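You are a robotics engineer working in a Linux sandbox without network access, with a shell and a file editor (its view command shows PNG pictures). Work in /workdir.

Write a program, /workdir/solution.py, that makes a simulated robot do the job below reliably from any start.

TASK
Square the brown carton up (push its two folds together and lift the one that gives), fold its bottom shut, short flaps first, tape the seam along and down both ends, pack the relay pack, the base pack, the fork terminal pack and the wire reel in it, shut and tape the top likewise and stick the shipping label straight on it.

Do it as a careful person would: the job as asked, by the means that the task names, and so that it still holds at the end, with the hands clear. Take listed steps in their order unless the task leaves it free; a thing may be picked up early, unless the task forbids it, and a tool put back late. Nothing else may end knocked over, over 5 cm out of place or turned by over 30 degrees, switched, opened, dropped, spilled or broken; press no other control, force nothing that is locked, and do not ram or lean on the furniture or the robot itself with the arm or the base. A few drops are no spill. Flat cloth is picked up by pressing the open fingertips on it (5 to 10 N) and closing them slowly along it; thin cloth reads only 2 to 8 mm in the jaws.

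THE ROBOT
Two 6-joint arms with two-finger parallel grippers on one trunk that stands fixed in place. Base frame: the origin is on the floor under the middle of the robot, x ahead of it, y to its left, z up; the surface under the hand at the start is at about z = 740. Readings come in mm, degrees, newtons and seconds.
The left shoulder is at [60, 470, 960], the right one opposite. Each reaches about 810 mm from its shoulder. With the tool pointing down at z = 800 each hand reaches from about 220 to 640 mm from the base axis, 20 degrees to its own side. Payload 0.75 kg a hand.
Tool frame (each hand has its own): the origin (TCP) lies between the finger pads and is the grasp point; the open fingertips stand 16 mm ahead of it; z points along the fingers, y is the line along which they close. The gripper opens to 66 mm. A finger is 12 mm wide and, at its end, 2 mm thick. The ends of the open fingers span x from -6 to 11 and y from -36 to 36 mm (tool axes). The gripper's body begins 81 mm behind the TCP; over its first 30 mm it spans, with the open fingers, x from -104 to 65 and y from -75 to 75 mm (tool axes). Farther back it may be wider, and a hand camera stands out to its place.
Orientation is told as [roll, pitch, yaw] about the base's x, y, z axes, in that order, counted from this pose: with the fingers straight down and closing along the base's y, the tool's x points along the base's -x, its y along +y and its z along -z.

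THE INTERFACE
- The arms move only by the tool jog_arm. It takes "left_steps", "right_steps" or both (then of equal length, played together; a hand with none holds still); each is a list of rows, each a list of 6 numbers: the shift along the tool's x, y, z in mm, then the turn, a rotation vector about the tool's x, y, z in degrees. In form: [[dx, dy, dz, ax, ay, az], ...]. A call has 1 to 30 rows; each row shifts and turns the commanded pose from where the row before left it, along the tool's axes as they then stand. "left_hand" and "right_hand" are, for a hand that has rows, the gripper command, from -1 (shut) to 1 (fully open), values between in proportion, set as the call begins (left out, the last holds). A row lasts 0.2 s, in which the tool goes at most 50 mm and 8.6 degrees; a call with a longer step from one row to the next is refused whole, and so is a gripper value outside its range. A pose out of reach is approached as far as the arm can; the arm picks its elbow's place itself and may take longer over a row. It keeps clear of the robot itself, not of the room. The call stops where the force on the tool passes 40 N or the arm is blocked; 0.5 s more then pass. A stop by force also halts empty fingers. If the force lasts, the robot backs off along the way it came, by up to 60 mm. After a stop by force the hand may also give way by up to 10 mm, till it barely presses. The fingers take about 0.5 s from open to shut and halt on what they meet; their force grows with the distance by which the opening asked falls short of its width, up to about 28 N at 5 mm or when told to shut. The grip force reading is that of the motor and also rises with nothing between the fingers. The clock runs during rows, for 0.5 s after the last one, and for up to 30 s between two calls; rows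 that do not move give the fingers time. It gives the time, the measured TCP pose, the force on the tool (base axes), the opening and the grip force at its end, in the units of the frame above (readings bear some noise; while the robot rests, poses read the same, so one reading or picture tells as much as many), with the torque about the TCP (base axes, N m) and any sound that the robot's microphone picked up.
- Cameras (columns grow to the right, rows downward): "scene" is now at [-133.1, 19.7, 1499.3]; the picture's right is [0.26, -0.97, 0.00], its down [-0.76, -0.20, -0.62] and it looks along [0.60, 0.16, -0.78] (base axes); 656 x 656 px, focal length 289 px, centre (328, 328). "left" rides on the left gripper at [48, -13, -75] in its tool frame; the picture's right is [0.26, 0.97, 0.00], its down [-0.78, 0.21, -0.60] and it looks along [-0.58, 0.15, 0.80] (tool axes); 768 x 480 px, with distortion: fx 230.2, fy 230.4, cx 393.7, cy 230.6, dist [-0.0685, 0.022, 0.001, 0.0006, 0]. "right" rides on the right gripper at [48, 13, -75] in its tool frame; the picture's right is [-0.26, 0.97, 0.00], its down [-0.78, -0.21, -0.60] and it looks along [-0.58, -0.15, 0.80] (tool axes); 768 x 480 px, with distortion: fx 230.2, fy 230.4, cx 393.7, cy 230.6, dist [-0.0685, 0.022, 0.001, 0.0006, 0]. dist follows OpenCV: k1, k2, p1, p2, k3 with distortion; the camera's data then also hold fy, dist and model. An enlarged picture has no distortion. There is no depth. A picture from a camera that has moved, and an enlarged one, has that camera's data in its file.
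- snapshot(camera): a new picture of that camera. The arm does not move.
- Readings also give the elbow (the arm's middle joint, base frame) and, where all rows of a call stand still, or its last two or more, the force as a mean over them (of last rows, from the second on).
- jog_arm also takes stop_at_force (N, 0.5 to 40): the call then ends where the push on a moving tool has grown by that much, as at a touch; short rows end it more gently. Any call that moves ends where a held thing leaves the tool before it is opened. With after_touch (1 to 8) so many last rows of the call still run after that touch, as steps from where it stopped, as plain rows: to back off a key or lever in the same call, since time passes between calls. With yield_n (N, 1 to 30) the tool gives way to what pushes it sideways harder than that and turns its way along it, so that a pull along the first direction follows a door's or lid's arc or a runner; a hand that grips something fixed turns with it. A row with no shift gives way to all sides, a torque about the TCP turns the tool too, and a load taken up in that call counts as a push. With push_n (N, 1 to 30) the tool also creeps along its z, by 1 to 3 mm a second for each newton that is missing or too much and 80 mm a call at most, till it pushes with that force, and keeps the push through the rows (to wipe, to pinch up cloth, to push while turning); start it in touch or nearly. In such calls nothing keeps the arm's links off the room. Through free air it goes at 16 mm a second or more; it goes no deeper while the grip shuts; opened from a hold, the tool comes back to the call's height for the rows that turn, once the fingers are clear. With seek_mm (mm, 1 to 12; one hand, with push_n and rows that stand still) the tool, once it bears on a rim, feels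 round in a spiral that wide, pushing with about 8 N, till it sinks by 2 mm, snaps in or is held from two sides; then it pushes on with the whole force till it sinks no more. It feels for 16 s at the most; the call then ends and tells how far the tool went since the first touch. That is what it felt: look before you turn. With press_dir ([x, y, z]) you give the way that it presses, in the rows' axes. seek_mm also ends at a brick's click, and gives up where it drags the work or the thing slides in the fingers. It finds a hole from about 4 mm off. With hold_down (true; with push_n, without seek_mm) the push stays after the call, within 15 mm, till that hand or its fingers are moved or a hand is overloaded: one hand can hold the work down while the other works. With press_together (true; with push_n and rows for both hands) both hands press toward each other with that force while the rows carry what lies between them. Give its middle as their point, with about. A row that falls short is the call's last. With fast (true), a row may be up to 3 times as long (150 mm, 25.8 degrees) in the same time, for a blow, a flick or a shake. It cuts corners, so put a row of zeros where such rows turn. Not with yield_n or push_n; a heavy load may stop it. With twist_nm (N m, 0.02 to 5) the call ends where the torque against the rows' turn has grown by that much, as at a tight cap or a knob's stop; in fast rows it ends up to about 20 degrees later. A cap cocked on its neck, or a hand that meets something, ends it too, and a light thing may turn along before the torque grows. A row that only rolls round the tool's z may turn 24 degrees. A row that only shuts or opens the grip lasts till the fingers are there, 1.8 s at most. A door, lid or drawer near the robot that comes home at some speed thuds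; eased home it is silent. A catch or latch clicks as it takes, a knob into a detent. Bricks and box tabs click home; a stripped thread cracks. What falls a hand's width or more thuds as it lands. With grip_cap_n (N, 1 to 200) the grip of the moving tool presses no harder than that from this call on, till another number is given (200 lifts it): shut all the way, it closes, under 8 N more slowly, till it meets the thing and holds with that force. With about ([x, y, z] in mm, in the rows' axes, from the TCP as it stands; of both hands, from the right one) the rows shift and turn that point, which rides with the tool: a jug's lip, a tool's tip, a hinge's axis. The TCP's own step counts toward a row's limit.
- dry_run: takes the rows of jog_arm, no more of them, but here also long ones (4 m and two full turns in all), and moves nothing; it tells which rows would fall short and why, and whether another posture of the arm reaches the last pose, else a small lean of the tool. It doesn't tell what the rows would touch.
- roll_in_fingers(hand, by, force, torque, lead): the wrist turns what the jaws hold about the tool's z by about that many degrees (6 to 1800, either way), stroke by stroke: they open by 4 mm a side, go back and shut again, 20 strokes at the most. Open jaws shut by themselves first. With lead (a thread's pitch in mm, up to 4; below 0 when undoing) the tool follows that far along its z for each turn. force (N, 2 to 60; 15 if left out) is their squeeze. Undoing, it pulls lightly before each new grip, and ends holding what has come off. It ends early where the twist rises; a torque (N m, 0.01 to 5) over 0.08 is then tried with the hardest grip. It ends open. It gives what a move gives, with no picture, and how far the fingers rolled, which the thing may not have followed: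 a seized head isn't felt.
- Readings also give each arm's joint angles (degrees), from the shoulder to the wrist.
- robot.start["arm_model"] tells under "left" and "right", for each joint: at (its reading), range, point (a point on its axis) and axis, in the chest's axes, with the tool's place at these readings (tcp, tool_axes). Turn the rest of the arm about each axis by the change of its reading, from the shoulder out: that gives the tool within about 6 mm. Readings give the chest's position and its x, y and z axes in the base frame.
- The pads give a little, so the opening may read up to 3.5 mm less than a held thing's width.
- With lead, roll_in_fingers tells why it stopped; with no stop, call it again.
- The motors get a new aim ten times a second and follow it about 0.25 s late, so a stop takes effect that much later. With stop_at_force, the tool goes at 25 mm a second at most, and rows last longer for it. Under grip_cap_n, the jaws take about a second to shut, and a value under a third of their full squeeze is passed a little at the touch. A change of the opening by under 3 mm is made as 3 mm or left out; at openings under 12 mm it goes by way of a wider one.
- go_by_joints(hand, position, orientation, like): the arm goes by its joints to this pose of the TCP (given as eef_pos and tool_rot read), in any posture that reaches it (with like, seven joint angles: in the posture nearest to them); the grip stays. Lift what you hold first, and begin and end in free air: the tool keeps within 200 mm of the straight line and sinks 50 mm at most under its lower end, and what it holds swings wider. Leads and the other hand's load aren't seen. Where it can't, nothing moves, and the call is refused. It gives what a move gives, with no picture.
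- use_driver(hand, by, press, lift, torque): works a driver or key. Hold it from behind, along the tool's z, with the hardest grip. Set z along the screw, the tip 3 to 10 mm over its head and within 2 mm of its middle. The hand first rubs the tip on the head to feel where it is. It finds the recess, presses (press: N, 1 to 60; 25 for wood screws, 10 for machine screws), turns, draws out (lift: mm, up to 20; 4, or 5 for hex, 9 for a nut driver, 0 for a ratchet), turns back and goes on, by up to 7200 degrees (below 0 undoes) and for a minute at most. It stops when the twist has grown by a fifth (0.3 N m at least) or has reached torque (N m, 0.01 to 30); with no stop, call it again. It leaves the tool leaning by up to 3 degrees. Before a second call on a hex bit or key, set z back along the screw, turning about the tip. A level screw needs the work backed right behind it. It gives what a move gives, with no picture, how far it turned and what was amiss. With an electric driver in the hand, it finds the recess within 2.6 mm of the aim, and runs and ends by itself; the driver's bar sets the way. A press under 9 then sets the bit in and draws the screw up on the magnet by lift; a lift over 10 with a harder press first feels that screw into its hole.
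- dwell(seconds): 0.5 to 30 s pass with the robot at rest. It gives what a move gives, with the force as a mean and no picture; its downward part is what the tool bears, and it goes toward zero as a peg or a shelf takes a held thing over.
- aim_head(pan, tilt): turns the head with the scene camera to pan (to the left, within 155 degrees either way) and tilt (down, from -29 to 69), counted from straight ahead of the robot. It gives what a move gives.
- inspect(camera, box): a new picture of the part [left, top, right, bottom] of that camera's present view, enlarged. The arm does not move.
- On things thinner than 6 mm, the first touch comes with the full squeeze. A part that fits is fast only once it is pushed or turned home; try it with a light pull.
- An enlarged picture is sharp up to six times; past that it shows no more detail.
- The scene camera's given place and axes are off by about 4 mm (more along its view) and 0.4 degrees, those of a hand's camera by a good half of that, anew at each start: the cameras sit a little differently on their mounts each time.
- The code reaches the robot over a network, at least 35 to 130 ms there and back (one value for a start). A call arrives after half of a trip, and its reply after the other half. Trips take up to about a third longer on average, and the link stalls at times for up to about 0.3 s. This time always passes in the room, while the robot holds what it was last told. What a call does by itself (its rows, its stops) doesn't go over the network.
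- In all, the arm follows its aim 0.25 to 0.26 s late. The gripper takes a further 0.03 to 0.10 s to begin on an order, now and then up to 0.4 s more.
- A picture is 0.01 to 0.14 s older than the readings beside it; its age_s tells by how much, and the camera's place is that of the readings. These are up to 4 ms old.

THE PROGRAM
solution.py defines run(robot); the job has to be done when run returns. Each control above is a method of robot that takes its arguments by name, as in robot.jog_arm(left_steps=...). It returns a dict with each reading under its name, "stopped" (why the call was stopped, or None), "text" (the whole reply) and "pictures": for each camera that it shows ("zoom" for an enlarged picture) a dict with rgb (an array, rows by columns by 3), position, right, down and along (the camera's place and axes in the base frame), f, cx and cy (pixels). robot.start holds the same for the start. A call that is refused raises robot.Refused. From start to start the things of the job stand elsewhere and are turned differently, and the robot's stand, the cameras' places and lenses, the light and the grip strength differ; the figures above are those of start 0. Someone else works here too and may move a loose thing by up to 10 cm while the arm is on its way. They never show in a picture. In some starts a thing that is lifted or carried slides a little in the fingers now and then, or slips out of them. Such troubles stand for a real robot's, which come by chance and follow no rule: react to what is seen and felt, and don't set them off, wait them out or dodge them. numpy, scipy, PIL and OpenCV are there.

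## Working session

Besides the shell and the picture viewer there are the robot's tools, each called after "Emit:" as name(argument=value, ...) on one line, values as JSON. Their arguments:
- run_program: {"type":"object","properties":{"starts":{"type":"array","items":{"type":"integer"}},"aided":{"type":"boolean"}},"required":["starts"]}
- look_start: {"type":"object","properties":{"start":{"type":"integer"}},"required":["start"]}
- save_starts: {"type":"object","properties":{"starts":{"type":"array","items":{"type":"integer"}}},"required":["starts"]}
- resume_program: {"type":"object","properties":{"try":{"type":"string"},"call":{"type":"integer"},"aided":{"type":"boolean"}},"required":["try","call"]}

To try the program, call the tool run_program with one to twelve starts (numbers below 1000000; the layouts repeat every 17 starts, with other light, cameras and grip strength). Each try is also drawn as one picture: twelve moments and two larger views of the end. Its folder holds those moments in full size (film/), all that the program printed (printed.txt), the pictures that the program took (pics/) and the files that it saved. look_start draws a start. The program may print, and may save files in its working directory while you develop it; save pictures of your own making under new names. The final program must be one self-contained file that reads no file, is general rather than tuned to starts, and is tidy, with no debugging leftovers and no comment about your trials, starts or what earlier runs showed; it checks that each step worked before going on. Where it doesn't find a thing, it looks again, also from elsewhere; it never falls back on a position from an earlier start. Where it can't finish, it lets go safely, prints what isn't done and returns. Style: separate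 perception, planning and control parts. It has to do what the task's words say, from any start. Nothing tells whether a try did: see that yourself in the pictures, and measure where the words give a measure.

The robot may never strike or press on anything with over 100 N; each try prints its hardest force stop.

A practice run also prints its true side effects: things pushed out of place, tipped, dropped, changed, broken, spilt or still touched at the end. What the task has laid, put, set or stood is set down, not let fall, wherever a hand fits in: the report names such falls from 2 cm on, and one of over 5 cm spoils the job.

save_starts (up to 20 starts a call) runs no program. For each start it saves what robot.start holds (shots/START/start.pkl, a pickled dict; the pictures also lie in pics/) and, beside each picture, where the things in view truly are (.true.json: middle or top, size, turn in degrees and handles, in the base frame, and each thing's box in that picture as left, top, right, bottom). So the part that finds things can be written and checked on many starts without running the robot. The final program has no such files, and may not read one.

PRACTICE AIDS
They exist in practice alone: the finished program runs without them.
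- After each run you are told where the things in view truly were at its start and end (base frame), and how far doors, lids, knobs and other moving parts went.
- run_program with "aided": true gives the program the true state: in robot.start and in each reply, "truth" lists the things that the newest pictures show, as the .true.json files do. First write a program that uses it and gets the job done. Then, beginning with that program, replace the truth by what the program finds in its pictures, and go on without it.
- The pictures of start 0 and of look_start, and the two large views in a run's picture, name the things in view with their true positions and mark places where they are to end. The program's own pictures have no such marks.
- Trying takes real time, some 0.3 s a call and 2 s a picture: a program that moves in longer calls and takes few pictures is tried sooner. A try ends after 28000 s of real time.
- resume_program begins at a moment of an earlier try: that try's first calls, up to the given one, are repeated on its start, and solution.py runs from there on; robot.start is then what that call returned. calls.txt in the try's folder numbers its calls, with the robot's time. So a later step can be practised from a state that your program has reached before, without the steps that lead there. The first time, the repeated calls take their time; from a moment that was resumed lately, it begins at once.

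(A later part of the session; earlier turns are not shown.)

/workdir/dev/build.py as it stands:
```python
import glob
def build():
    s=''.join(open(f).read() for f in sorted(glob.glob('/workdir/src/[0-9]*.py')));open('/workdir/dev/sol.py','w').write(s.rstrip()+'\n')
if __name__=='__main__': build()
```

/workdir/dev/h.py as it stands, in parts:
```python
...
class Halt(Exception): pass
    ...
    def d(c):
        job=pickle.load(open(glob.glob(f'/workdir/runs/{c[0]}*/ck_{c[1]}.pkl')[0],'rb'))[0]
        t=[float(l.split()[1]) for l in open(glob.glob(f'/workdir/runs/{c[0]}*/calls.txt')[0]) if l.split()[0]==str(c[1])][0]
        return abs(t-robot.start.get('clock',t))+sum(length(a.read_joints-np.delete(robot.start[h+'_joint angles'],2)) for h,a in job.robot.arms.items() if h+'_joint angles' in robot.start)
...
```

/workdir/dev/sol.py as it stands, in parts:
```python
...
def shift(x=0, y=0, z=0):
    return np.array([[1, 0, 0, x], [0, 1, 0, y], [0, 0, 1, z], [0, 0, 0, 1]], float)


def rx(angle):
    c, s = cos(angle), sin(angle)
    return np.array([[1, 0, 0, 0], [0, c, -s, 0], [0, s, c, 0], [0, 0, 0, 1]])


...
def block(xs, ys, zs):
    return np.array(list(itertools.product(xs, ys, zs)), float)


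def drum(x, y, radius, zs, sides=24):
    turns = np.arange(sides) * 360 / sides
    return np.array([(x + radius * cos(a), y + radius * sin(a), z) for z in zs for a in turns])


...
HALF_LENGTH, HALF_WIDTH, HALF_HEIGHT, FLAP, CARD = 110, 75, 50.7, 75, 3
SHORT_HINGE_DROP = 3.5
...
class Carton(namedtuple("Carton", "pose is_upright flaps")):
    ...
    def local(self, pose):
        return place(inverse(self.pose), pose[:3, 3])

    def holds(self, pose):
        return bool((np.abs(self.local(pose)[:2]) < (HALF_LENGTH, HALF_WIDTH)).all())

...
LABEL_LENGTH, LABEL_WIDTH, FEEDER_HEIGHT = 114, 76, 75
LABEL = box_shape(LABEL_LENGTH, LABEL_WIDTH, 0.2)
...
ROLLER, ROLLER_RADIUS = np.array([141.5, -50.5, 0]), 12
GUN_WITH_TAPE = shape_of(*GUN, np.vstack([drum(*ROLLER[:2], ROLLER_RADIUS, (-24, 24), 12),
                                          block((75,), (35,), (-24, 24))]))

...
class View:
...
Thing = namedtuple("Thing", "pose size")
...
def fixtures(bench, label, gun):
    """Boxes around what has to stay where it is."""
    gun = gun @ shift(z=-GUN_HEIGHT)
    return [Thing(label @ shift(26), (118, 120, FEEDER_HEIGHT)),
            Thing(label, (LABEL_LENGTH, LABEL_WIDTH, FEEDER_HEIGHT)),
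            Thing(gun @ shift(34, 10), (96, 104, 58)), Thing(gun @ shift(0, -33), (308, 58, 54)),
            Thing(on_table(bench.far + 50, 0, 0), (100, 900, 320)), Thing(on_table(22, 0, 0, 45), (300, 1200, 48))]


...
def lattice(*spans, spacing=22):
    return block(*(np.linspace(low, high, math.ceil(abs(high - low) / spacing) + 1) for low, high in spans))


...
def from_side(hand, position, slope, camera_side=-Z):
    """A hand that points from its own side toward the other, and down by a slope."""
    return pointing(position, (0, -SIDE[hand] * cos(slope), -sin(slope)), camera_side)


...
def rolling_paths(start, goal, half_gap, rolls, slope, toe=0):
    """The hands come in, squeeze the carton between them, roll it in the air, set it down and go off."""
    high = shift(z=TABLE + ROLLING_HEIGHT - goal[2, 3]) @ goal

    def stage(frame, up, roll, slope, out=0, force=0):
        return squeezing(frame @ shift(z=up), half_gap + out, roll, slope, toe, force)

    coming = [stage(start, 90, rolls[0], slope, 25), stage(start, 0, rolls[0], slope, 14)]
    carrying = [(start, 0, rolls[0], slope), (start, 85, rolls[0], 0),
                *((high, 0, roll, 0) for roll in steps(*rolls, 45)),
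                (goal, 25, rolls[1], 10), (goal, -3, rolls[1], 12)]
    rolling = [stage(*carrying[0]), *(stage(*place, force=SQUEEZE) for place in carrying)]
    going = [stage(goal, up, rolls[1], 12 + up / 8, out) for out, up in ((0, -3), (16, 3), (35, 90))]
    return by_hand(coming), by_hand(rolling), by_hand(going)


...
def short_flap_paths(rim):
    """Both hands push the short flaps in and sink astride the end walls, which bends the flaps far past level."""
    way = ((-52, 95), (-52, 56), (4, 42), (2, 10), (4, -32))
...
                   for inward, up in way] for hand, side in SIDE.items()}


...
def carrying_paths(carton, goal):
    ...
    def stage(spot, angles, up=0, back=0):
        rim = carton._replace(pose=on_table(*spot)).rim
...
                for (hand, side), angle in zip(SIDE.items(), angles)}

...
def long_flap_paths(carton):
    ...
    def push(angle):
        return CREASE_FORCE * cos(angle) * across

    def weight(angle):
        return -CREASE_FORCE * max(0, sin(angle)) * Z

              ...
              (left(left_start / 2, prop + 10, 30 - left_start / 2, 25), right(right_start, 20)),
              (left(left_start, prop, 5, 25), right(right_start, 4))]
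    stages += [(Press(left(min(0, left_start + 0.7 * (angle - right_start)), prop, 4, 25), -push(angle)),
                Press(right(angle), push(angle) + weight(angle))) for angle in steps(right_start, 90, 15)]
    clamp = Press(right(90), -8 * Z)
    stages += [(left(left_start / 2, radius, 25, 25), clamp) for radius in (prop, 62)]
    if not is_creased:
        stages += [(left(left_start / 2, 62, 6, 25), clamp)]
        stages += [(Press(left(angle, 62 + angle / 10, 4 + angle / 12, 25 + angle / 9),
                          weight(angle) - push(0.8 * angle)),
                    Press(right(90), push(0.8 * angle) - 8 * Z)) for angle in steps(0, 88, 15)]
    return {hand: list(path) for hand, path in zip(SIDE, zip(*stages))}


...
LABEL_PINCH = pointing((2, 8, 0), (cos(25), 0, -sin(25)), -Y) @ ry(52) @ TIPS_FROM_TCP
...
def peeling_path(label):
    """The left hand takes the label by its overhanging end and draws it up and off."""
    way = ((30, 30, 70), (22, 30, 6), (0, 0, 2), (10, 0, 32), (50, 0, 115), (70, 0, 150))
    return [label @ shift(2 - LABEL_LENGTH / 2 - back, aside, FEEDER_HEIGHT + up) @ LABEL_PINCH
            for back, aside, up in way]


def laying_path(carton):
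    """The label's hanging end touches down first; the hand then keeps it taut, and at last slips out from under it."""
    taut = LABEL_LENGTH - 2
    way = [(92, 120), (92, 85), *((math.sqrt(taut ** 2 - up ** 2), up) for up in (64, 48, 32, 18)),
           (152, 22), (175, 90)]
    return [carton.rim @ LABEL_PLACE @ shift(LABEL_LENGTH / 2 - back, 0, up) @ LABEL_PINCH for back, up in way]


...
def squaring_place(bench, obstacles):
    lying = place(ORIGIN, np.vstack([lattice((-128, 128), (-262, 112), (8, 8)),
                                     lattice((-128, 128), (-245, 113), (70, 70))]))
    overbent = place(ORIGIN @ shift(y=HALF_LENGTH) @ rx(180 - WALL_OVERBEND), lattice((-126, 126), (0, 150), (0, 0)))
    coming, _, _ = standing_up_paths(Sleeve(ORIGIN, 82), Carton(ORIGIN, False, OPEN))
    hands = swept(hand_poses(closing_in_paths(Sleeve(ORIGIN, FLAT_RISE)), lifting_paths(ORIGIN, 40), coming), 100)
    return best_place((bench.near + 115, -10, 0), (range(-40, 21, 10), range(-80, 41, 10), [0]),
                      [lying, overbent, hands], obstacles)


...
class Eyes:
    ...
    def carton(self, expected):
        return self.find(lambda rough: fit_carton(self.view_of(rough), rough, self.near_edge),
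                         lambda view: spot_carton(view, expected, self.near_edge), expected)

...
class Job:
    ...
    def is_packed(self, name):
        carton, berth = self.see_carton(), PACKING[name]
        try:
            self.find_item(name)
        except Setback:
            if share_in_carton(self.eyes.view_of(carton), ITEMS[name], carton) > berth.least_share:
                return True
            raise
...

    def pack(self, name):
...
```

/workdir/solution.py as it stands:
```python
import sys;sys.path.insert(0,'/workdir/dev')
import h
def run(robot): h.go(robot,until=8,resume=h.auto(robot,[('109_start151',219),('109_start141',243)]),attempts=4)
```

```bash
cd /workdir && python3 - <<'E'
import sys,glob
def sub(a,b):
    hits=[f for f in glob.glob('src/*.py') if a in open(f).read()]
    assert len(hits)==1,(a,hits)
    s=open(hits[0]).read();assert s.count(a)==1;open(hits[0],'w').write(s.replace(a,b))
sub('''np.vstack([drum(*ROLLER[:2], ROLLER_RADIUS, (-24, 24), 12), block((75,), (35,), (-24, 24))]))''','''np.vstack([drum(*ROLLER[:2], ROLLER_RADIUS, (-24, 24), 12),
                                          block((75,), (35,), (-24, 24))]))''')
sub('''(118, 120, FEEDER_HEIGHT)), Thing(label, (LABEL''','''(118, 120, FEEDER_HEIGHT)),
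            Thing(label, (LABEL''')
sub('''(start, 85, rolls[0], 0), *((high''','''(start, 85, rolls[0], 0),
                *((high''')
sub('''    return {hand: [rim @ from_side(hand, (side * (inward - HALF_LENGTH - CARD / 2), -side * 16, up - SHORT_HINGE_DROP), 77)
''','''    hinge = HALF_LENGTH + CARD / 2
    return {hand: [rim @ from_side(hand, (side * (inward - hinge), -side * 16, up - SHORT_HINGE_DROP), 77)
''')
sub('''        return {hand: rim @ shift(0, side * (HALF_WIDTH + CARD / 2), up) @ rx(side * angle) @ shift(z=back) @ pinches[hand]
''','''        hinge = HALF_WIDTH + CARD / 2
        return {hand: rim @ shift(0, side * hinge, up) @ rx(side * angle) @ shift(z=back) @ pinches[hand]
''')
sub('''25 + angle / 9), weight(angle) - push(0.8 * angle)),
''','''25 + angle / 9),
                          weight(angle) - push(0.8 * angle)),
''')
sub('''FEEDER_HEIGHT + up) @ LABEL_PINCH for back, aside, up in way]''','''FEEDER_HEIGHT + up) @ LABEL_PINCH
            for back, aside, up in way]''')
sub('''for up in (64, 48, 32, 18)), (152, 22), (175, 90)]''','''for up in (64, 48, 32, 18)),
           (152, 22), (175, 90)]''')
sub('''(-262, 112), (8, 8)), lattice(''','''(-262, 112), (8, 8)),
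                                     lattice(''')
sub('''        for hand, *shortfall in re.findall(r"(left|right) hand out of.*?short by ([\\d.]+) mm and ([\\d.]+)", reply["text"]):
''','''        shortfalls = re.findall(r"(left|right) hand out of.*?short by ([\\d.]+) mm and ([\\d.]+)", reply["text"])
        for hand, *shortfall in shortfalls:
''')
sub('''        pose = self.items[name].pose
        return carton.holds(pose) and abs(carton.local(pose)[0] - berth.position[0]) < berth.slack + self.attempt ** 3 / 8
''','''        pose, slack = self.items[name].pose, berth.slack + self.attempt ** 3 / 8
        return carton.holds(pose) and abs(carton.local(pose)[0] - berth.position[0]) < slack
''')
E
python3 dev/build.py && python3 dev/lint.py && timeout 500 python3 dev/fake.py 0 8 2>&1 | tail -5; cp dev/sol.py solution.py; python3 -c "import ast;ast.parse(open('solution.py').read())"
```

```text
2383 lines
0 
8 
```

Emit:
run_program(starts=[204,205,206,207,208,209,210,211,212,213], aided=false)

```text
start 204: the program ran to its end; ended at 1222 s after 545 calls; force stops 0; side effects: none; picture: runs/113_start204/film.png
truly, at the start (base frame, mm): brown carton middle [361.0, -85.0, 742.0], turned -67.0 degrees; relay pack middle [320.0, 122.0, 759.0], turned -98.0 degrees; brown carton inside top [320.0, -102.0, 818.0], turned -67.0 degrees; base pack middle [352.0, 351.0, 757.0], turned 74.0 degrees; fork terminal pack middle [435.0, 147.0, 755.0], turned -51.0 degrees; wire reel middle [389.0, 238.0, 758.0], turned 102.0 degrees; shipping label middle [569.0, 158.0, 815.0], turned -100.0 degrees; brown carton left wall middle [348.0, -52.0, 748.0], turned to 2.0 degrees (shut 90.0, open 0.0); brown carton left bottom flap middle [269.0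, -85.0, 748.0], turned to 0.0 degrees (shut 90.0, open 0.0); brown carton front bottom flap middle [279.0, -119.0, 742.0], turned to 0.0 degrees (shut 90.0, open 0.0); brown carton back wall middle [419.0, -223.0, 751.0], turned to 178.0 degrees (shut 90.0, open 0.0); brown carton left top flap middle [426.0, -20.0, 748.0], turned to 0.0 degrees (shut 90.0, open 0.0); brown carton back bottom flap middle [336.0, -257.0, 751.0], turned to 0.0 degrees (shut 90.0, open 0.0); brown carton front top flap middle [443.0, -51.0, 742.0], turned to 0.0 degrees (shut 90.0, open 0.0); label feeder middle [595.0, 153.0, 777.0], turned -100.0 degrees; brown carton back top flap middle [501.0, -189.0, 751.0], turned to 0.0 degrees (shut 90.0, open 0.0)
truly, at the end (base frame, mm): brown carton middle [298.0, -129.0, 792.0], turned 161.0 degrees; base pack middle [356.0, -80.0, 765.0], turned -19.0 degrees; fork terminal pack middle [327.0, -39.0, 796.0], turned 161.0 degrees; wire reel middle [323.0, -93.0, 806.0], turned -18.0 degrees; shipping label middle [334.0, -33.0, 845.0], turned -108.0 degrees; red tape gun middle [463.0, -496.0, 769.0], turned 10.0 degrees
truly, parts that move: brown carton left wall turns from 90 (shut) to 0 (open) degrees: 2 at the start, 2 to 135 on the way, 89.7 at the end; brown carton left bottom flap turns from 90 (shut) to 0 (open) degrees: 0 at the start, 0 to 146.9 on the way, 89.7 at the end; brown carton front bottom flap turns from 90 (shut) to 0 (open) degrees: 0 at the start, -1.2 to 90.7 on the way, 90 at the end; brown carton back wall turns from 90 (shut) to 0 (open) degrees: 178 at the start, 45 to 178 on the way, 90.3 at the end; brown carton left top flap turns from 90 (shut) to 0 (open) degrees: 0 at the start, 0 to 138.7 on the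 way, 90.5 at the end; brown carton back bottom flap turns from 90 (shut) to 0 (open) degrees: 0 at the start, -1.3 to 90.7 on the way, 90 at the end; brown carton front top flap turns from 90 (shut) to 0 (open) degrees: 0 at the start, -73.4 to 90.5 on the way, 90.3 at the end; brown carton back top flap turns from 90 (shut) to 0 (open) degrees: 0 at the start, -73.4 to 90.4 on the way, 90.4 at the end

start 205: the program ran to its end; ended at 1733 s after 780 calls; force stops 0; side effects: none; picture: runs/113_start205/film.png
truly, at the start (base frame, mm): brown carton middle [414.0, -168.0, 742.0], turned -78.0 degrees; relay pack middle [311.0, 44.0, 759.0], turned -142.0 degrees; brown carton inside top [371.0, -177.0, 818.0], turned -78.0 degrees; base pack middle [291.0, 203.0, 757.0], turned -17.0 degrees; fork terminal pack middle [425.0, 63.0, 755.0], turned -165.0 degrees; wire reel middle [409.0, 227.0, 758.0], turned 12.0 degrees; shipping label middle [531.0, 107.0, 815.0], turned -103.0 degrees; brown carton left bottom flap middle [324.0, -151.0, 748.0], turned to 0.0 degrees (shut 90.0, open 0.0); brown carton left wall middle [407.0, -134.0, 748.0], turned to 2.0 degrees (shut 90.0, open 0.0); brown carton front bottom flap middle [327.0, -186.0, 742.0], turned to 0.0 degrees (shut 90.0, open 0.0); brown carton left top flap middle [490.0, -117.0, 748.0], turned to 0.0 degrees (shut 90.0, open 0.0); brown carton back bottom flap middle [358.0, -333.0, 751.0], turned to 0.0 degrees (shut 90.0, open 0.0); brown carton back wall middle [445.0, -315.0, 751.0], turned to 178.0 degrees (shut 90.0, open 0.0); brown carton front top flap middle [501.0, -150.0, 742.0], turned to 0.0 degrees (shut 90.0, open 0.0); label feeder middle [557.0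, 101.0, 777.0], turned -103.0 degrees; brown carton back top flap middle [532.0, -297.0, 751.0], turned to 0.0 degrees (shut 90.0, open 0.0)
truly, at the end (base frame, mm): brown carton middle [307.0, -133.0, 792.0], turned 160.0 degrees; base pack middle [372.0, -78.0, 764.0], turned 161.0 degrees; fork terminal pack middle [345.0, -36.0, 797.0], turned 163.0 degrees; wire reel middle [318.0, -97.0, 800.0], turned -95.0 degrees; shipping label middle [343.0, -32.0, 846.0], turned -110.0 degrees; red tape gun middle [466.0, -503.0, 769.0], turned 13.0 degrees
truly, parts that move: brown carton left bottom flap turns from 90 (shut) to 0 (open) degrees: 0 at the start, 0 to 145 on the way, 89.7 at the end; brown carton left wall turns from 90 (shut) to 0 (open) degrees: 2 at the start, 2 to 133.4 on the way, 89.1 at the end; brown carton front bottom flap turns from 90 (shut) to 0 (open) degrees: 0 at the start, -1.1 to 90.3 on the way, 90 at the end; brown carton left top flap turns from 90 (shut) to 0 (open) degrees: 0 at the start, -1 to 138.8 on the way, 89.9 at the end; brown carton back bottom flap turns from 90 (shut) to 0 (open) degrees: 0 at the start, -0.8 to 90.3 on the way, 90 at the end; brown carton back wall turns from 90 (shut) to 0 (open) degrees: 178 at the start, 46.6 to 178 on the way, 90.9 at the end; brown carton front top flap turns from 90 (shut) to 0 (open) degrees: 0 at the start, -71.8 to 90.3 on the way, 90.2 at the end; brown carton back top flap turns from 90 (shut) to 0 (open) degrees: 0 at the start, -71.8 to 89.3 on the way, 89.3 at the end

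start 206: the program ran to its end; ended at 415 s after 231 calls; force stops 4, the hardest at 41 N; side effects: none; picture: runs/113_start206/film.png
truly, at the start (base frame, mm): brown carton middle [450.0, -225.0, 742.0], turned -90.0 degrees; relay pack middle [348.0, -65.0, 759.0], turned -176.0 degrees; brown carton inside top [405.0, -225.0, 818.0], turned -90.0 degrees; base pack middle [324.0, 39.0, 757.0], turned 8.0 degrees; fork terminal pack middle [480.0, 166.0, 755.0], turned 121.0 degrees; wire reel middle [430.0, 78.0, 758.0], turned 77.0 degrees; shipping label middle [580.0, 10.0, 815.0], turned -90.0 degrees; brown carton left bottom flap middle [365.0, -190.0, 748.0], turned to 0.0 degrees (shut 90.0, open 0.0); brown carton front bottom flap middle [361.0, -225.0, 742.0], turned to 0.0 degrees (shut 90.0, open 0.0); brown carton left wall middle [450.0, -190.0, 748.0], turned to 2.0 degrees (shut 90.0, open 0.0); brown carton back bottom flap middle [361.0, -375.0, 751.0], turned to 0.0 degrees (shut 90.0, open 0.0); brown carton back wall middle [450.0, -375.0, 751.0], turned to 178.0 degrees (shut 90.0, open 0.0); brown carton left top flap middle [535.0, -190.0, 748.0], turned to 0.0 degrees (shut 90.0, open 0.0); label feeder middle [606.0, 10.0, 777.0], turned -90.0 degrees; brown carton front top flap middle [539.0, -225.0, 742.0], turned to 0.0 degrees (shut 90.0, open 0.0); brown carton back top flap middle [539.0, -375.0, 751.0], turned to 0.0 degrees (shut 90.0, open 0.0)
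truly, at the end (base frame, mm): brown carton middle [416.0, -115.0, 742.0], turned -109.0 degrees; relay pack middle [543.0, 290.0, 759.0], turned -89.0 degrees; brown carton inside top [374.0, -100.0, 819.0], turned -109.0 degrees; base pack middle [451.0, 283.0, 757.0], turned 91.0 degrees; fork terminal pack middle [307.0, 285.0, 755.0], turned 90.0 degrees; wire reel middle [379.0, 277.0, 758.0], turned 76.0 degrees; shipping label middle [581.0, 15.0, 815.0], turned -92.0 degrees; red tape gun middle [479.0, -616.0, 769.0], turned 10.0 degrees; brown carton right top flap middle [435.0, -317.0, 744.0], turned to 0.0 degrees (shut 90.0, open 0.0); brown carton right wall middle [355.0, -289.0, 744.0], turned to 2.0 degrees (shut 90.0, open 0.0); brown carton back top flap middle [450.0, -285.0, 751.0], turned to 0.4 degrees (shut 90.0, open 0.0); brown carton back wall middle [367.0, -256.0, 751.0], turned to 178.0 degrees (shut 90.0, open 0.0)
truly, parts that move: brown carton left bottom flap turns from 90 (shut) to 0 (open) degrees: 0 at the start, 0 to 0.5 on the way, 0.5 at the end; brown carton front bottom flap turns from 90 (shut) to 0 (open) degrees: 0 at the start, -0.1 to 0 on the way, -0.1 at the end; brown carton left wall turns from 90 (shut) to 0 (open) degrees: 2 at the start, 2 to 2 on the way, 2 at the end; brown carton back bottom flap turns from 90 (shut) to 0 (open) degrees: 0 at the start, 0 to 0 on the way, 0 at the end; brown carton back wall turns from 90 (shut) to 0 (open) degrees: 178 at the start, 178 to 178 on the way, 178 at the end; brown carton left top flap turns from 90 (shut) to 0 (open) degrees: 0 at the start, -0.6 to 0.3 on the way, 0.3 at the end; brown carton front top flap turns from 90 (shut) to 0 (open) degrees: 0 at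 the start, -0.1 to 0.7 on the way, 0 at the end; brown carton back top flap turns from 90 (shut) to 0 (open) degrees: 0 at the start, 0 to 0.4 on the way, 0.4 at the end
Stopped while drawing the carton to the middle: a hand was stopped on its way. Not done: drawing the carton to the middle, squaring the carton up, standing the carton up, placing the carton to shut its bottom, folding the short bottom flaps, folding the long bottom flaps, taping the bottom, turning the carton over, spreading the top flaps, packing the relay pack, packing the base pack, packing the fork terminal pack, packing the wire reel, placing the carton to shut its top, folding the short top flaps, folding the long top flaps, taping the top, sticking the label on, pressing the label down.

start 207: the program ran to its end; ended at 1301 s after 562 calls; force stops 0; side effects: none; picture: runs/113_start207/film.png
truly, at the start (base frame, mm): brown carton middle [380.0, -163.0, 742.0], turned -78.0 degrees; relay pack middle [371.0, 99.0, 759.0], turned 137.0 degrees; brown carton inside top [336.0, -173.0, 818.0], turned -78.0 degrees; base pack middle [404.0, 235.0, 757.0], turned -19.0 degrees; fork terminal pack middle [476.0, 25.0, 755.0], turned -6.0 degrees; wire reel middle [504.0, 302.0, 758.0], turned -151.0 degrees; shipping label middle [600.0, 140.0, 815.0], turned -70.0 degrees; brown carton left wall middle [373.0, -129.0, 748.0], turned to 2.0 degrees (shut 90.0, open 0.0); brown carton front bottom flap middle [293.0, -182.0, 742.0], turned to 0.0 degrees (shut 90.0, open 0.0); brown carton left bottom flap middle [289.0, -147.0, 748.0], turned to 0.0 degrees (shut 90.0, open 0.0); brown carton back wall middle [411.0, -310.0, 751.0], turned to 178.0 degrees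 (shut 90.0, open 0.0); brown carton back bottom flap middle [324.0, -329.0, 751.0], turned to 0.0 degrees (shut 90.0, open 0.0); brown carton left top flap middle [456.0, -111.0, 748.0], turned to 0.0 degrees (shut 90.0, open 0.0); brown carton front top flap middle [467.0, -145.0, 742.0], turned to 0.0 degrees (shut 90.0, open 0.0); brown carton back top flap middle [498.0, -292.0, 751.0], turned to 0.0 degrees (shut 90.0, open 0.0)
truly, at the end (base frame, mm): brown carton middle [352.0, -130.0, 792.0], turned 162.0 degrees; relay pack middle [347.0, -58.0, 765.0], turned -15.0 degrees; base pack middle [417.0, -77.0, 764.0], turned 161.0 degrees; fork terminal pack middle [389.0, -31.0, 797.0], turned 163.0 degrees; wire reel middle [361.0, -96.0, 801.0], turned 102.0 degrees; shipping label middle [385.0, -27.0, 845.0], turned -106.0 degrees; red tape gun middle [532.0, -513.0, 769.0], turned -9.0 degrees
truly, parts that move: brown carton left wall turns from 90 (shut) to 0 (open) degrees: 2 at the start, 2 to 135 on the way, 89.3 at the end; brown carton front bottom flap turns from 90 (shut) to 0 (open) degrees: 0 at the start, -1.4 to 90.6 on the way, 90 at the end; brown carton left bottom flap turns from 90 (shut) to 0 (open) degrees: 0 at the start, 0 to 145.4 on the way, 89.7 at the end; brown carton back wall turns from 90 (shut) to 0 (open) degrees: 178 at the start, 45 to 178 on the way, 90.7 at the end; brown carton back bottom flap turns from 90 (shut) to 0 (open) degrees: 0 at the start, -1.4 to 90.4 on the way, 90 at the end; brown carton left top flap turns from 90 (shut) to 0 (open) degrees: 0 at the start, -0.1 to 138.8 on the way, 90 at the end; brown carton front top flap turns from 90 (shut) to 0 (open) degrees: 0 at the start, -73.5 to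 90.4 on the way, 90.3 at the end; brown carton back top flap turns from 90 (shut) to 0 (open) degrees: 0 at the start, -72.3 to 90.4 on the way, 90.3 at the end

start 208: the program ran to its end; ended at 1327 s after 591 calls; force stops 0; side effects: none; picture: runs/113_start208/film.png
truly, at the start (base frame, mm): brown carton middle [414.0, -238.0, 742.0], turned -99.0 degrees; relay pack middle [636.0, -118.0, 759.0], turned 175.0 degrees; brown carton inside top [370.0, -230.0, 818.0], turned -99.0 degrees; base pack middle [348.0, 24.0, 757.0], turned -43.0 degrees; fork terminal pack middle [461.0, -66.0, 755.0], turned -109.0 degrees; wire reel middle [461.0, 164.0, 758.0], turned -27.0 degrees; shipping label middle [587.0, 10.0, 815.0], turned -91.0 degrees; brown carton left bottom flap middle [336.0, -189.0, 748.0], turned to 0.0 degrees (shut 90.0, open 0.0); brown carton front bottom flap middle [326.0, -223.0, 742.0], turned to 0.0 degrees (shut 90.0, open 0.0); brown carton left wall middle [419.0, -203.0, 748.0], turned to 2.0 degrees (shut 90.0, open 0.0); brown carton back bottom flap middle [301.0, -371.0, 751.0], turned to 0.0 degrees (shut 90.0, open 0.0); brown carton back wall middle [389.0, -386.0, 751.0], turned to 178.0 degrees (shut 90.0, open 0.0); brown carton left top flap middle [503.0, -217.0, 748.0], turned to 0.0 degrees (shut 90.0, open 0.0); brown carton front top flap middle [501.0, -252.0, 742.0], turned to 0.0 degrees (shut 90.0, open 0.0); brown carton back top flap middle [477.0, -400.0, 751.0], turned to 0.0 degrees (shut 90.0, open 0.0); label feeder middle [613.0, 10.0, 777.0], turned -91.0 degrees
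truly, at the end (base frame, mm): brown carton middle [346.0, -135.0, 792.0], turned 159.0 degrees; relay pack middle [345.0, -62.0, 765.0], turned 162.0 degrees; fork terminal pack middle [383.0, -37.0, 797.0], turned 160.0 degrees; wire reel middle [356.0, -98.0, 800.0], turned -136.0 degrees; shipping label middle [382.0, -37.0, 845.0], turned -110.0 degrees
truly, parts that move: brown carton left bottom flap turns from 90 (shut) to 0 (open) degrees: 0 at the start, 0 to 144.2 on the way, 89.7 at the end; brown carton front bottom flap turns from 90 (shut) to 0 (open) degrees: 0 at the start, -1.2 to 90.4 on the way, 90 at the end; brown carton left wall turns from 90 (shut) to 0 (open) degrees: 2 at the start, 2 to 135 on the way, 89.3 at the end; brown carton back bottom flap turns from 90 (shut) to 0 (open) degrees: 0 at the start, -1.5 to 90.3 on the way, 90 at the end; brown carton back wall turns from 90 (shut) to 0 (open) degrees: 178 at the start, 45 to 178 on the way, 90.7 at the end; brown carton left top flap turns from 90 (shut) to 0 (open) degrees: 0 at the start, -1.2 to 138.9 on the way, 90 at the end; brown carton front top flap turns from 90 (shut) to 0 (open) degrees: 0 at the start, -72 to 90.4 on the way, 90.3 at the end; brown carton back top flap turns from 90 (shut) to 0 (open) degrees: 0 at the start, -72.5 to 90.4 on the way, 90.3 at the end

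start 209: the program ran to its end; ended at 1294 s after 584 calls; force stops 0; side effects: none; picture: runs/113_start209/film.png
truly, at the start (base frame, mm): brown carton middle [371.0, -149.0, 742.0], turned -62.0 degrees; relay pack middle [320.0, 43.0, 759.0], turned -92.0 degrees; brown carton inside top [331.0, -170.0, 818.0], turned -62.0 degrees; base pack middle [367.0, 136.0, 757.0], turned 168.0 degrees; fork terminal pack middle [442.0, 239.0, 755.0], turned 129.0 degrees; wire reel middle [551.0, 165.0, 758.0], turned -110.0 degrees; shipping label middle [545.0, 12.0, 815.0], turned -111.0 degrees; brown carton back wall middle [440.0, -282.0, 751.0], turned to 178.0 degrees (shut 90.0, open 0.0); brown carton back bottom flap middle [361.0, -323.0, 751.0], turned to 0.0 degrees (shut 90.0, open 0.0); brown carton back top flap middle [519.0, -241.0, 751.0], turned to 0.0 degrees (shut 90.0, open 0.0); brown carton left wall middle [355.0, -118.0, 748.0], turned to 2.0 degrees (shut 90.0, open 0.0); brown carton front bottom flap middle [292.0, -190.0, 742.0], turned to 0.0 degrees (shut 90.0, open 0.0); brown carton front top flap middle [450.0, -108.0, 742.0], turned to 0.0 degrees (shut 90.0, open 0.0); brown carton left bottom flap middle [279.0, -158.0, 748.0], turned to 0.0 degrees (shut 90.0, open 0.0); brown carton left top flap middle [430.0, -79.0, 748.0], turned to 0.0 degrees (shut 90.0, open 0.0); label feeder middle [569.0, 3.0, 777.0], turned -111.0 degrees
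truly, at the end (base frame, mm): brown carton middle [300.0, -140.0, 792.0], turned 160.0 degrees; base pack middle [363.0, -86.0, 765.0], turned -19.0 degrees; fork terminal pack middle [338.0, -38.0, 796.0], turned -20.0 degrees; wire reel middle [311.0, -97.0, 800.0], turned 139.0 degrees; shipping label middle [332.0, -40.0, 845.0], turned -110.0 degrees; red tape gun middle [416.0, -616.0, 769.0], turned 8.0 degrees
truly, parts that move: brown carton back wall turns from 90 (shut) to 0 (open) degrees: 178 at the start, 45 to 178 on the way, 90.8 at the end; brown carton back bottom flap turns from 90 (shut) to 0 (open) degrees: 0 at the start, -0.8 to 90 on the way, 90 at the end; brown carton back top flap turns from 90 (shut) to 0 (open) degrees: 0 at the start, -72.2 to 89.7 on the way, 89.5 at the end; brown carton left wall turns from 90 (shut) to 0 (open) degrees: 2 at the start, 2 to 135 on the way, 89.2 at the end; brown carton front bottom flap turns from 90 (shut) to 0 (open) degrees: 0 at the start, -1.1 to 90.3 on the way, 90 at the end; brown carton front top flap turns from 90 (shut) to 0 (open) degrees: 0 at the start, -74.3 to 90.3 on the way, 90.2 at the end; brown carton left bottom flap turns from 90 (shut) to 0 (open) degrees: 0 at the start, 0 to 145.2 on the way, 89.7 at the end; brown carton left top flap turns from 90 (shut) to 0 (open) degrees: 0 at the start, -0.3 to 138.9 on the way, 89.9 at the end

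start 210: the program ran to its end; ended at 1344 s after 581 calls; force stops 0; side effects: none; picture: runs/113_start210/film.png
truly, at the start (base frame, mm): relay pack middle [360.0, 25.0, 759.0], turned 49.0 degrees; brown carton inside top [458.0, -202.0, 818.0], turned -120.0 degrees; base pack middle [394.0, 216.0, 757.0], turned 76.0 degrees; fork terminal pack middle [479.0, 27.0, 755.0], turned 42.0 degrees; wire reel middle [345.0, -131.0, 758.0], turned 85.0 degrees; shipping label middle [596.0, 54.0, 815.0], turned -84.0 degrees; brown carton back bottom flap middle [345.0, -311.0, 751.0], turned to 0.0 degrees (shut 90.0, open 0.0); brown carton front bottom flap middle [420.0, -180.0, 742.0], turned to 0.0 degrees (shut 90.0, open 0.0); brown carton left bottom flap middle [440.0, -152.0, 748.0], turned to 0.0 degrees (shut 90.0, open 0.0); brown carton back wall middle [422.0, -355.0, 751.0], turned to 178.0 degrees (shut 90.0, open 0.0); brown carton left wall middle [514.0, -194.0, 748.0], turned to 2.0 degrees (shut 90.0, open 0.0); brown carton back top flap middle [500.0, -399.0, 751.0], turned to 0.0 degrees (shut 90.0, open 0.0); brown carton front top flap middle [574.0, -268.0, 742.0], turned to 0.0 degrees (shut 90.0, open 0.0); brown carton left top flap middle [588.0, -236.0, 748.0], turned to 0.0 degrees (shut 90.0, open 0.0); label feeder middle [622.0, 56.0, 777.0], turned -84.0 degrees
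truly, at the end (base frame, mm): brown carton middle [353.0, -136.0, 792.0], turned 160.0 degrees; relay pack middle [349.0, -59.0, 765.0], turned -17.0 degrees; base pack middle [418.0, -78.0, 765.0], turned -20.0 degrees; fork terminal pack middle [390.0, -34.0, 796.0], turned -18.0 degrees; shipping label middle [387.0, -33.0, 845.0], turned -109.0 degrees; red tape gun middle [543.0, -596.0, 769.0], turned -11.0 degrees
truly, parts that move: brown carton back bottom flap turns from 90 (shut) to 0 (open) degrees: 0 at the start, -1.5 to 90.4 on the way, 90 at the end; brown carton front bottom flap turns from 90 (shut) to 0 (open) degrees: 0 at the start, -1.4 to 90.4 on the way, 90 at the end; brown carton left bottom flap turns from 90 (shut) to 0 (open) degrees: 0 at the start, 0 to 147.9 on the way, 89.7 at the end; brown carton back wall turns from 90 (shut) to 0 (open) degrees: 178 at the start, 45 to 178 on the way, 90.9 at the end; brown carton left wall turns from 90 (shut) to 0 (open) degrees: 2 at the start, 2 to 135 on the way, 89.1 at the end; brown carton back top flap turns from 90 (shut) to 0 (open) degrees: 0 at the start, -73 to 90.4 on the way, 90.3 at the end; brown carton front top flap turns from 90 (shut) to 0 (open) degrees: 0 at the start, -71.6 to 90.4 on the way, 90.3 at the end; brown carton left top flap turns from 90 (shut) to 0 (open) degrees: 0 at the start, -0.2 to 138.9 on the way, 90 at the end

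start 211: the program ran to its end; ended at 1229 s after 537 calls; force stops 0; side effects: none; picture: runs/113_start211/film.png
truly, at the start (base frame, mm): brown carton middle [325.0, -124.0, 742.0], turned -88.0 degrees; relay pack middle [383.0, 140.0, 759.0], turned 131.0 degrees; brown carton inside top [280.0, -126.0, 818.0], turned -88.0 degrees; base pack middle [336.0, 267.0, 757.0], turned 167.0 degrees; fork terminal pack middle [437.0, 27.0, 755.0], turned 140.0 degrees; wire reel middle [543.0, 228.0, 758.0], turned 165.0 degrees; shipping label middle [563.0, 89.0, 815.0], turned -82.0 degrees; brown carton left wall middle [324.0, -89.0, 748.0], turned to 2.0 degrees (shut 90.0, open 0.0); brown carton left top flap middle [408.0, -86.0, 748.0], turned to 0.0 degrees (shut 90.0, open 0.0); brown carton left bottom flap middle [239.0, -92.0, 748.0], turned to 0.0 degrees (shut 90.0, open 0.0); brown carton front top flap middle [414.0, -121.0, 742.0], turned to 0.0 degrees (shut 90.0, open 0.0); brown carton front bottom flap middle [236.0, -128.0, 742.0], turned to 0.0 degrees (shut 90.0, open 0.0); brown carton back wall middle [331.0, -274.0, 751.0], turned to 178.0 degrees (shut 90.0, open 0.0); brown carton back top flap middle [419.0, -271.0, 751.0], turned to 0.0 degrees (shut 90.0, open 0.0); brown carton back bottom flap middle [242.0, -277.0, 751.0], turned to 0.0 degrees (shut 90.0, open 0.0); label feeder middle [588.0, 92.0, 777.0], turned -82.0 degrees
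truly, at the end (base frame, mm): brown carton middle [303.0, -132.0, 792.0], turned 160.0 degrees; relay pack middle [301.0, -55.0, 765.0], turned -16.0 degrees; base pack middle [370.0, -80.0, 764.0], turned -17.0 degrees; fork terminal pack middle [344.0, -37.0, 797.0], turned -20.0 degrees; wire reel middle [316.0, -96.0, 801.0], turned 56.0 degrees; shipping label middle [337.0, -32.0, 845.0], turned -109.0 degrees; red tape gun middle [436.0, -512.0, 769.0], turned -8.0 degrees
truly, parts that move: brown carton left wall turns from 90 (shut) to 0 (open) degrees: 2 at the start, 2 to 135 on the way, 90.1 at the end; brown carton left top flap turns from 90 (shut) to 0 (open) degrees: 0 at the start, -1.1 to 138.7 on the way, 90 at the end; brown carton left bottom flap turns from 90 (shut) to 0 (open) degrees: 0 at the start, 0 to 147.9 on the way, 89.7 at the end; brown carton front top flap turns from 90 (shut) to 0 (open) degrees: 0 at the start, -72.9 to 90.4 on the way, 90.3 at the end; brown carton front bottom flap turns from 90 (shut) to 0 (open) degrees: 0 at the start, -1.4 to 90.5 on the way, 90 at the end; brown carton back wall turns from 90 (shut) to 0 (open) degrees: 178 at the start, 45 to 178 on the way, 89.9 at the end; brown carton back top flap turns from 90 (shut) to 0 (open) degrees: 0 at the start, -72.9 to 90.4 on the way, 90.3 at the end; brown carton back bottom flap turns from 90 (shut) to 0 (open) degrees: 0 at the start, -1.5 to 90.5 on the way, 90 at the end

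start 212: the program ran to its end; ended at 1414 s after 632 calls; force stops 0; side effects: none; picture: runs/113_start212/film.png
truly, at the start (base frame, mm): brown carton middle [481.0, -288.0, 742.0], turned -61.0 degrees; relay pack middle [367.0, -64.0, 759.0], turned -46.0 degrees; brown carton inside top [442.0, -309.0, 818.0], turned -61.0 degrees; base pack middle [334.0, 59.0, 757.0], turned 152.0 degrees; fork terminal pack middle [491.0, -82.0, 755.0], turned -110.0 degrees; wire reel middle [426.0, 81.0, 758.0], turned -173.0 degrees; shipping label middle [606.0, -61.0, 815.0], turned -92.0 degrees; brown carton left bottom flap middle [390.0, -298.0, 748.0], turned to 0.0 degrees (shut 90.0, open 0.0); brown carton front bottom flap middle [403.0, -331.0, 742.0], turned to 0.0 degrees (shut 90.0, open 0.0); brown carton left wall middle [464.0, -257.0, 748.0], turned to 2.0 degrees (shut 90.0, open 0.0); brown carton back bottom flap middle [475.0, -462.0, 751.0], turned to 0.0 degrees (shut 90.0, open 0.0); brown carton back wall middle [553.0, -419.0, 751.0], turned to 178.0 degrees (shut 90.0, open 0.0); label feeder middle [632.0, -61.0, 777.0], turned -92.0 degrees; brown carton left top flap middle [539.0, -216.0, 748.0], turned to 0.0 degrees (shut 90.0, open 0.0); brown carton front top flap middle [559.0, -245.0, 742.0], turned to 0.0 degrees (shut 90.0, open 0.0); brown carton back top flap middle [631.0, -376.0, 751.0], turned to -0.0 degrees (shut 90.0, open 0.0)
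truly, at the end (base frame, mm): brown carton middle [326.0, -155.0, 792.0], turned 151.0 degrees; fork terminal pack middle [380.0, -58.0, 796.0], turned -28.0 degrees; wire reel middle [341.0, -120.0, 800.0], turned 71.0 degrees; shipping label middle [373.0, -60.0, 845.0], turned -119.0 degrees; red tape gun middle [512.0, -657.0, 769.0], turned 12.0 degrees
truly, parts that move: brown carton left bottom flap turns from 90 (shut) to 0 (open) degrees: 0 at the start, 0 to 146 on the way, 89.7 at the end; brown carton front bottom flap turns from 90 (shut) to 0 (open) degrees: 0 at the start, -1.4 to 90.3 on the way, 90 at the end; brown carton left wall turns from 90 (shut) to 0 (open) degrees: 2 at the start, 2 to 135 on the way, 89.3 at the end; brown carton back bottom flap turns from 90 (shut) to 0 (open) degrees: 0 at the start, -1.5 to 90.3 on the way, 90 at the end; brown carton back wall turns from 90 (shut) to 0 (open) degrees: 178 at the start, 45 to 178 on the way, 90.7 at the end; brown carton left top flap turns from 90 (shut) to 0 (open) degrees: 0 at the start, -0.6 to 138.9 on the way, 90 at the end; brown carton front top flap turns from 90 (shut) to 0 (open) degrees: 0 at the start, -71.8 to 90.3 on the way, 90.2 at the end; brown carton back top flap turns from 90 (shut) to 0 (open) degrees: -0 at the start, -72.5 to 90.3 on the way, 90.3 at the end

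start 213: the program ran to its end; ended at 474 s after 255 calls; force stops 6, the hardest at 46 N; side effects: none; picture: runs/113_start213/film.png
truly, at the start (base frame, mm): brown carton middle [319.0, -131.0, 742.0], turned -85.0 degrees; relay pack middle [319.0, 125.0, 759.0], turned 112.0 degrees; brown carton inside top [275.0, -135.0, 818.0], turned -85.0 degrees; base pack middle [349.0, 268.0, 757.0], turned -25.0 degrees; fork terminal pack middle [437.0, 69.0, 755.0], turned -109.0 degrees; wire reel middle [583.0, -3.0, 758.0], turned -156.0 degrees; shipping label middle [556.0, 141.0, 815.0], turned -88.0 degrees; brown carton left wall middle [316.0, -96.0, 748.0], turned to 2.0 degrees (shut 90.0, open 0.0); brown carton left top flap middle [400.0, -88.0, 748.0], turned to 0.0 degrees (shut 90.0, open 0.0); brown carton front top flap middle [407.0, -122.0, 742.0], turned to 0.0 degrees (shut 90.0, open 0.0); brown carton left bottom flap middle [231.0, -104.0, 748.0], turned to 0.0 degrees (shut 90.0, open 0.0); brown carton front bottom flap middle [231.0, -139.0, 742.0], turned to 0.0 degrees (shut 90.0, open 0.0); brown carton back wall middle [333.0, -280.0, 751.0], turned to 178.0 degrees (shut 90.0, open 0.0); brown carton back top flap middle [422.0, -271.0, 751.0], turned to 0.0 degrees (shut 90.0, open 0.0); brown carton back bottom flap middle [245.0, -288.0, 751.0], turned to 0.0 degrees (shut 90.0, open 0.0); label feeder middle [582.0, 142.0, 777.0], turned -88.0 degrees
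truly, at the end (base frame, mm): brown carton middle [338.0, -13.0, 742.0], turned -92.0 degrees; relay pack middle [340.0, 381.0, 759.0], turned 89.0 degrees; brown carton inside top [293.0, -11.0, 818.0], turned -92.0 degrees; base pack middle [278.0, 317.0, 757.0], turned -90.0 degrees; fork terminal pack middle [408.0, 319.0, 755.0], turned -90.0 degrees; wire reel middle [479.0, 323.0, 758.0], turned -126.0 degrees; shipping label middle [556.0, 141.0, 815.0], turned -88.0 degrees; red tape gun middle [434.0, -562.0, 769.0], turned 26.0 degrees
truly, parts that move: brown carton left wall turns from 90 (shut) to 0 (open) degrees: 2 at the start, 2 to 2 on the way, 2 at the end; brown carton left top flap turns from 90 (shut) to 0 (open) degrees: 0 at the start, 0 to 0 on the way, 0 at the end; brown carton front top flap turns from 90 (shut) to 0 (open) degrees: 0 at the start, 0 to 0 on the way, 0 at the end; brown carton left bottom flap turns from 90 (shut) to 0 (open) degrees: 0 at the start, 0 to 0.4 on the way, 0.4 at the end; brown carton front bottom flap turns from 90 (shut) to 0 (open) degrees: 0 at the start, -0.1 to 0 on the way, 0 at the end; brown carton back wall turns from 90 (shut) to 0 (open) degrees: 178 at the start, 178 to 178 on the way, 178 at the end; brown carton back top flap turns from 90 (shut) to 0 (open) degrees: 0 at the start, 0 to 0 on the way, 0 at the end; brown carton back bottom flap turns from 90 (shut) to 0 (open) degrees: 0 at the start, 0 to 0 on the way, 0 at the end
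Stopped while squaring the carton up: a hand was stopped on its way. Not done: squaring the carton up, standing the carton up, placing the carton to shut its bottom, folding the short bottom flaps, folding the long bottom flaps, taping the bottom, turning the carton over, spreading the top flaps, packing the relay pack, packing the base pack, packing the fork terminal pack, packing the wire reel, placing the carton to shut its top, folding the short top flaps, folding the long top flaps, taping the top, sticking the label on, pressing the label down.
```

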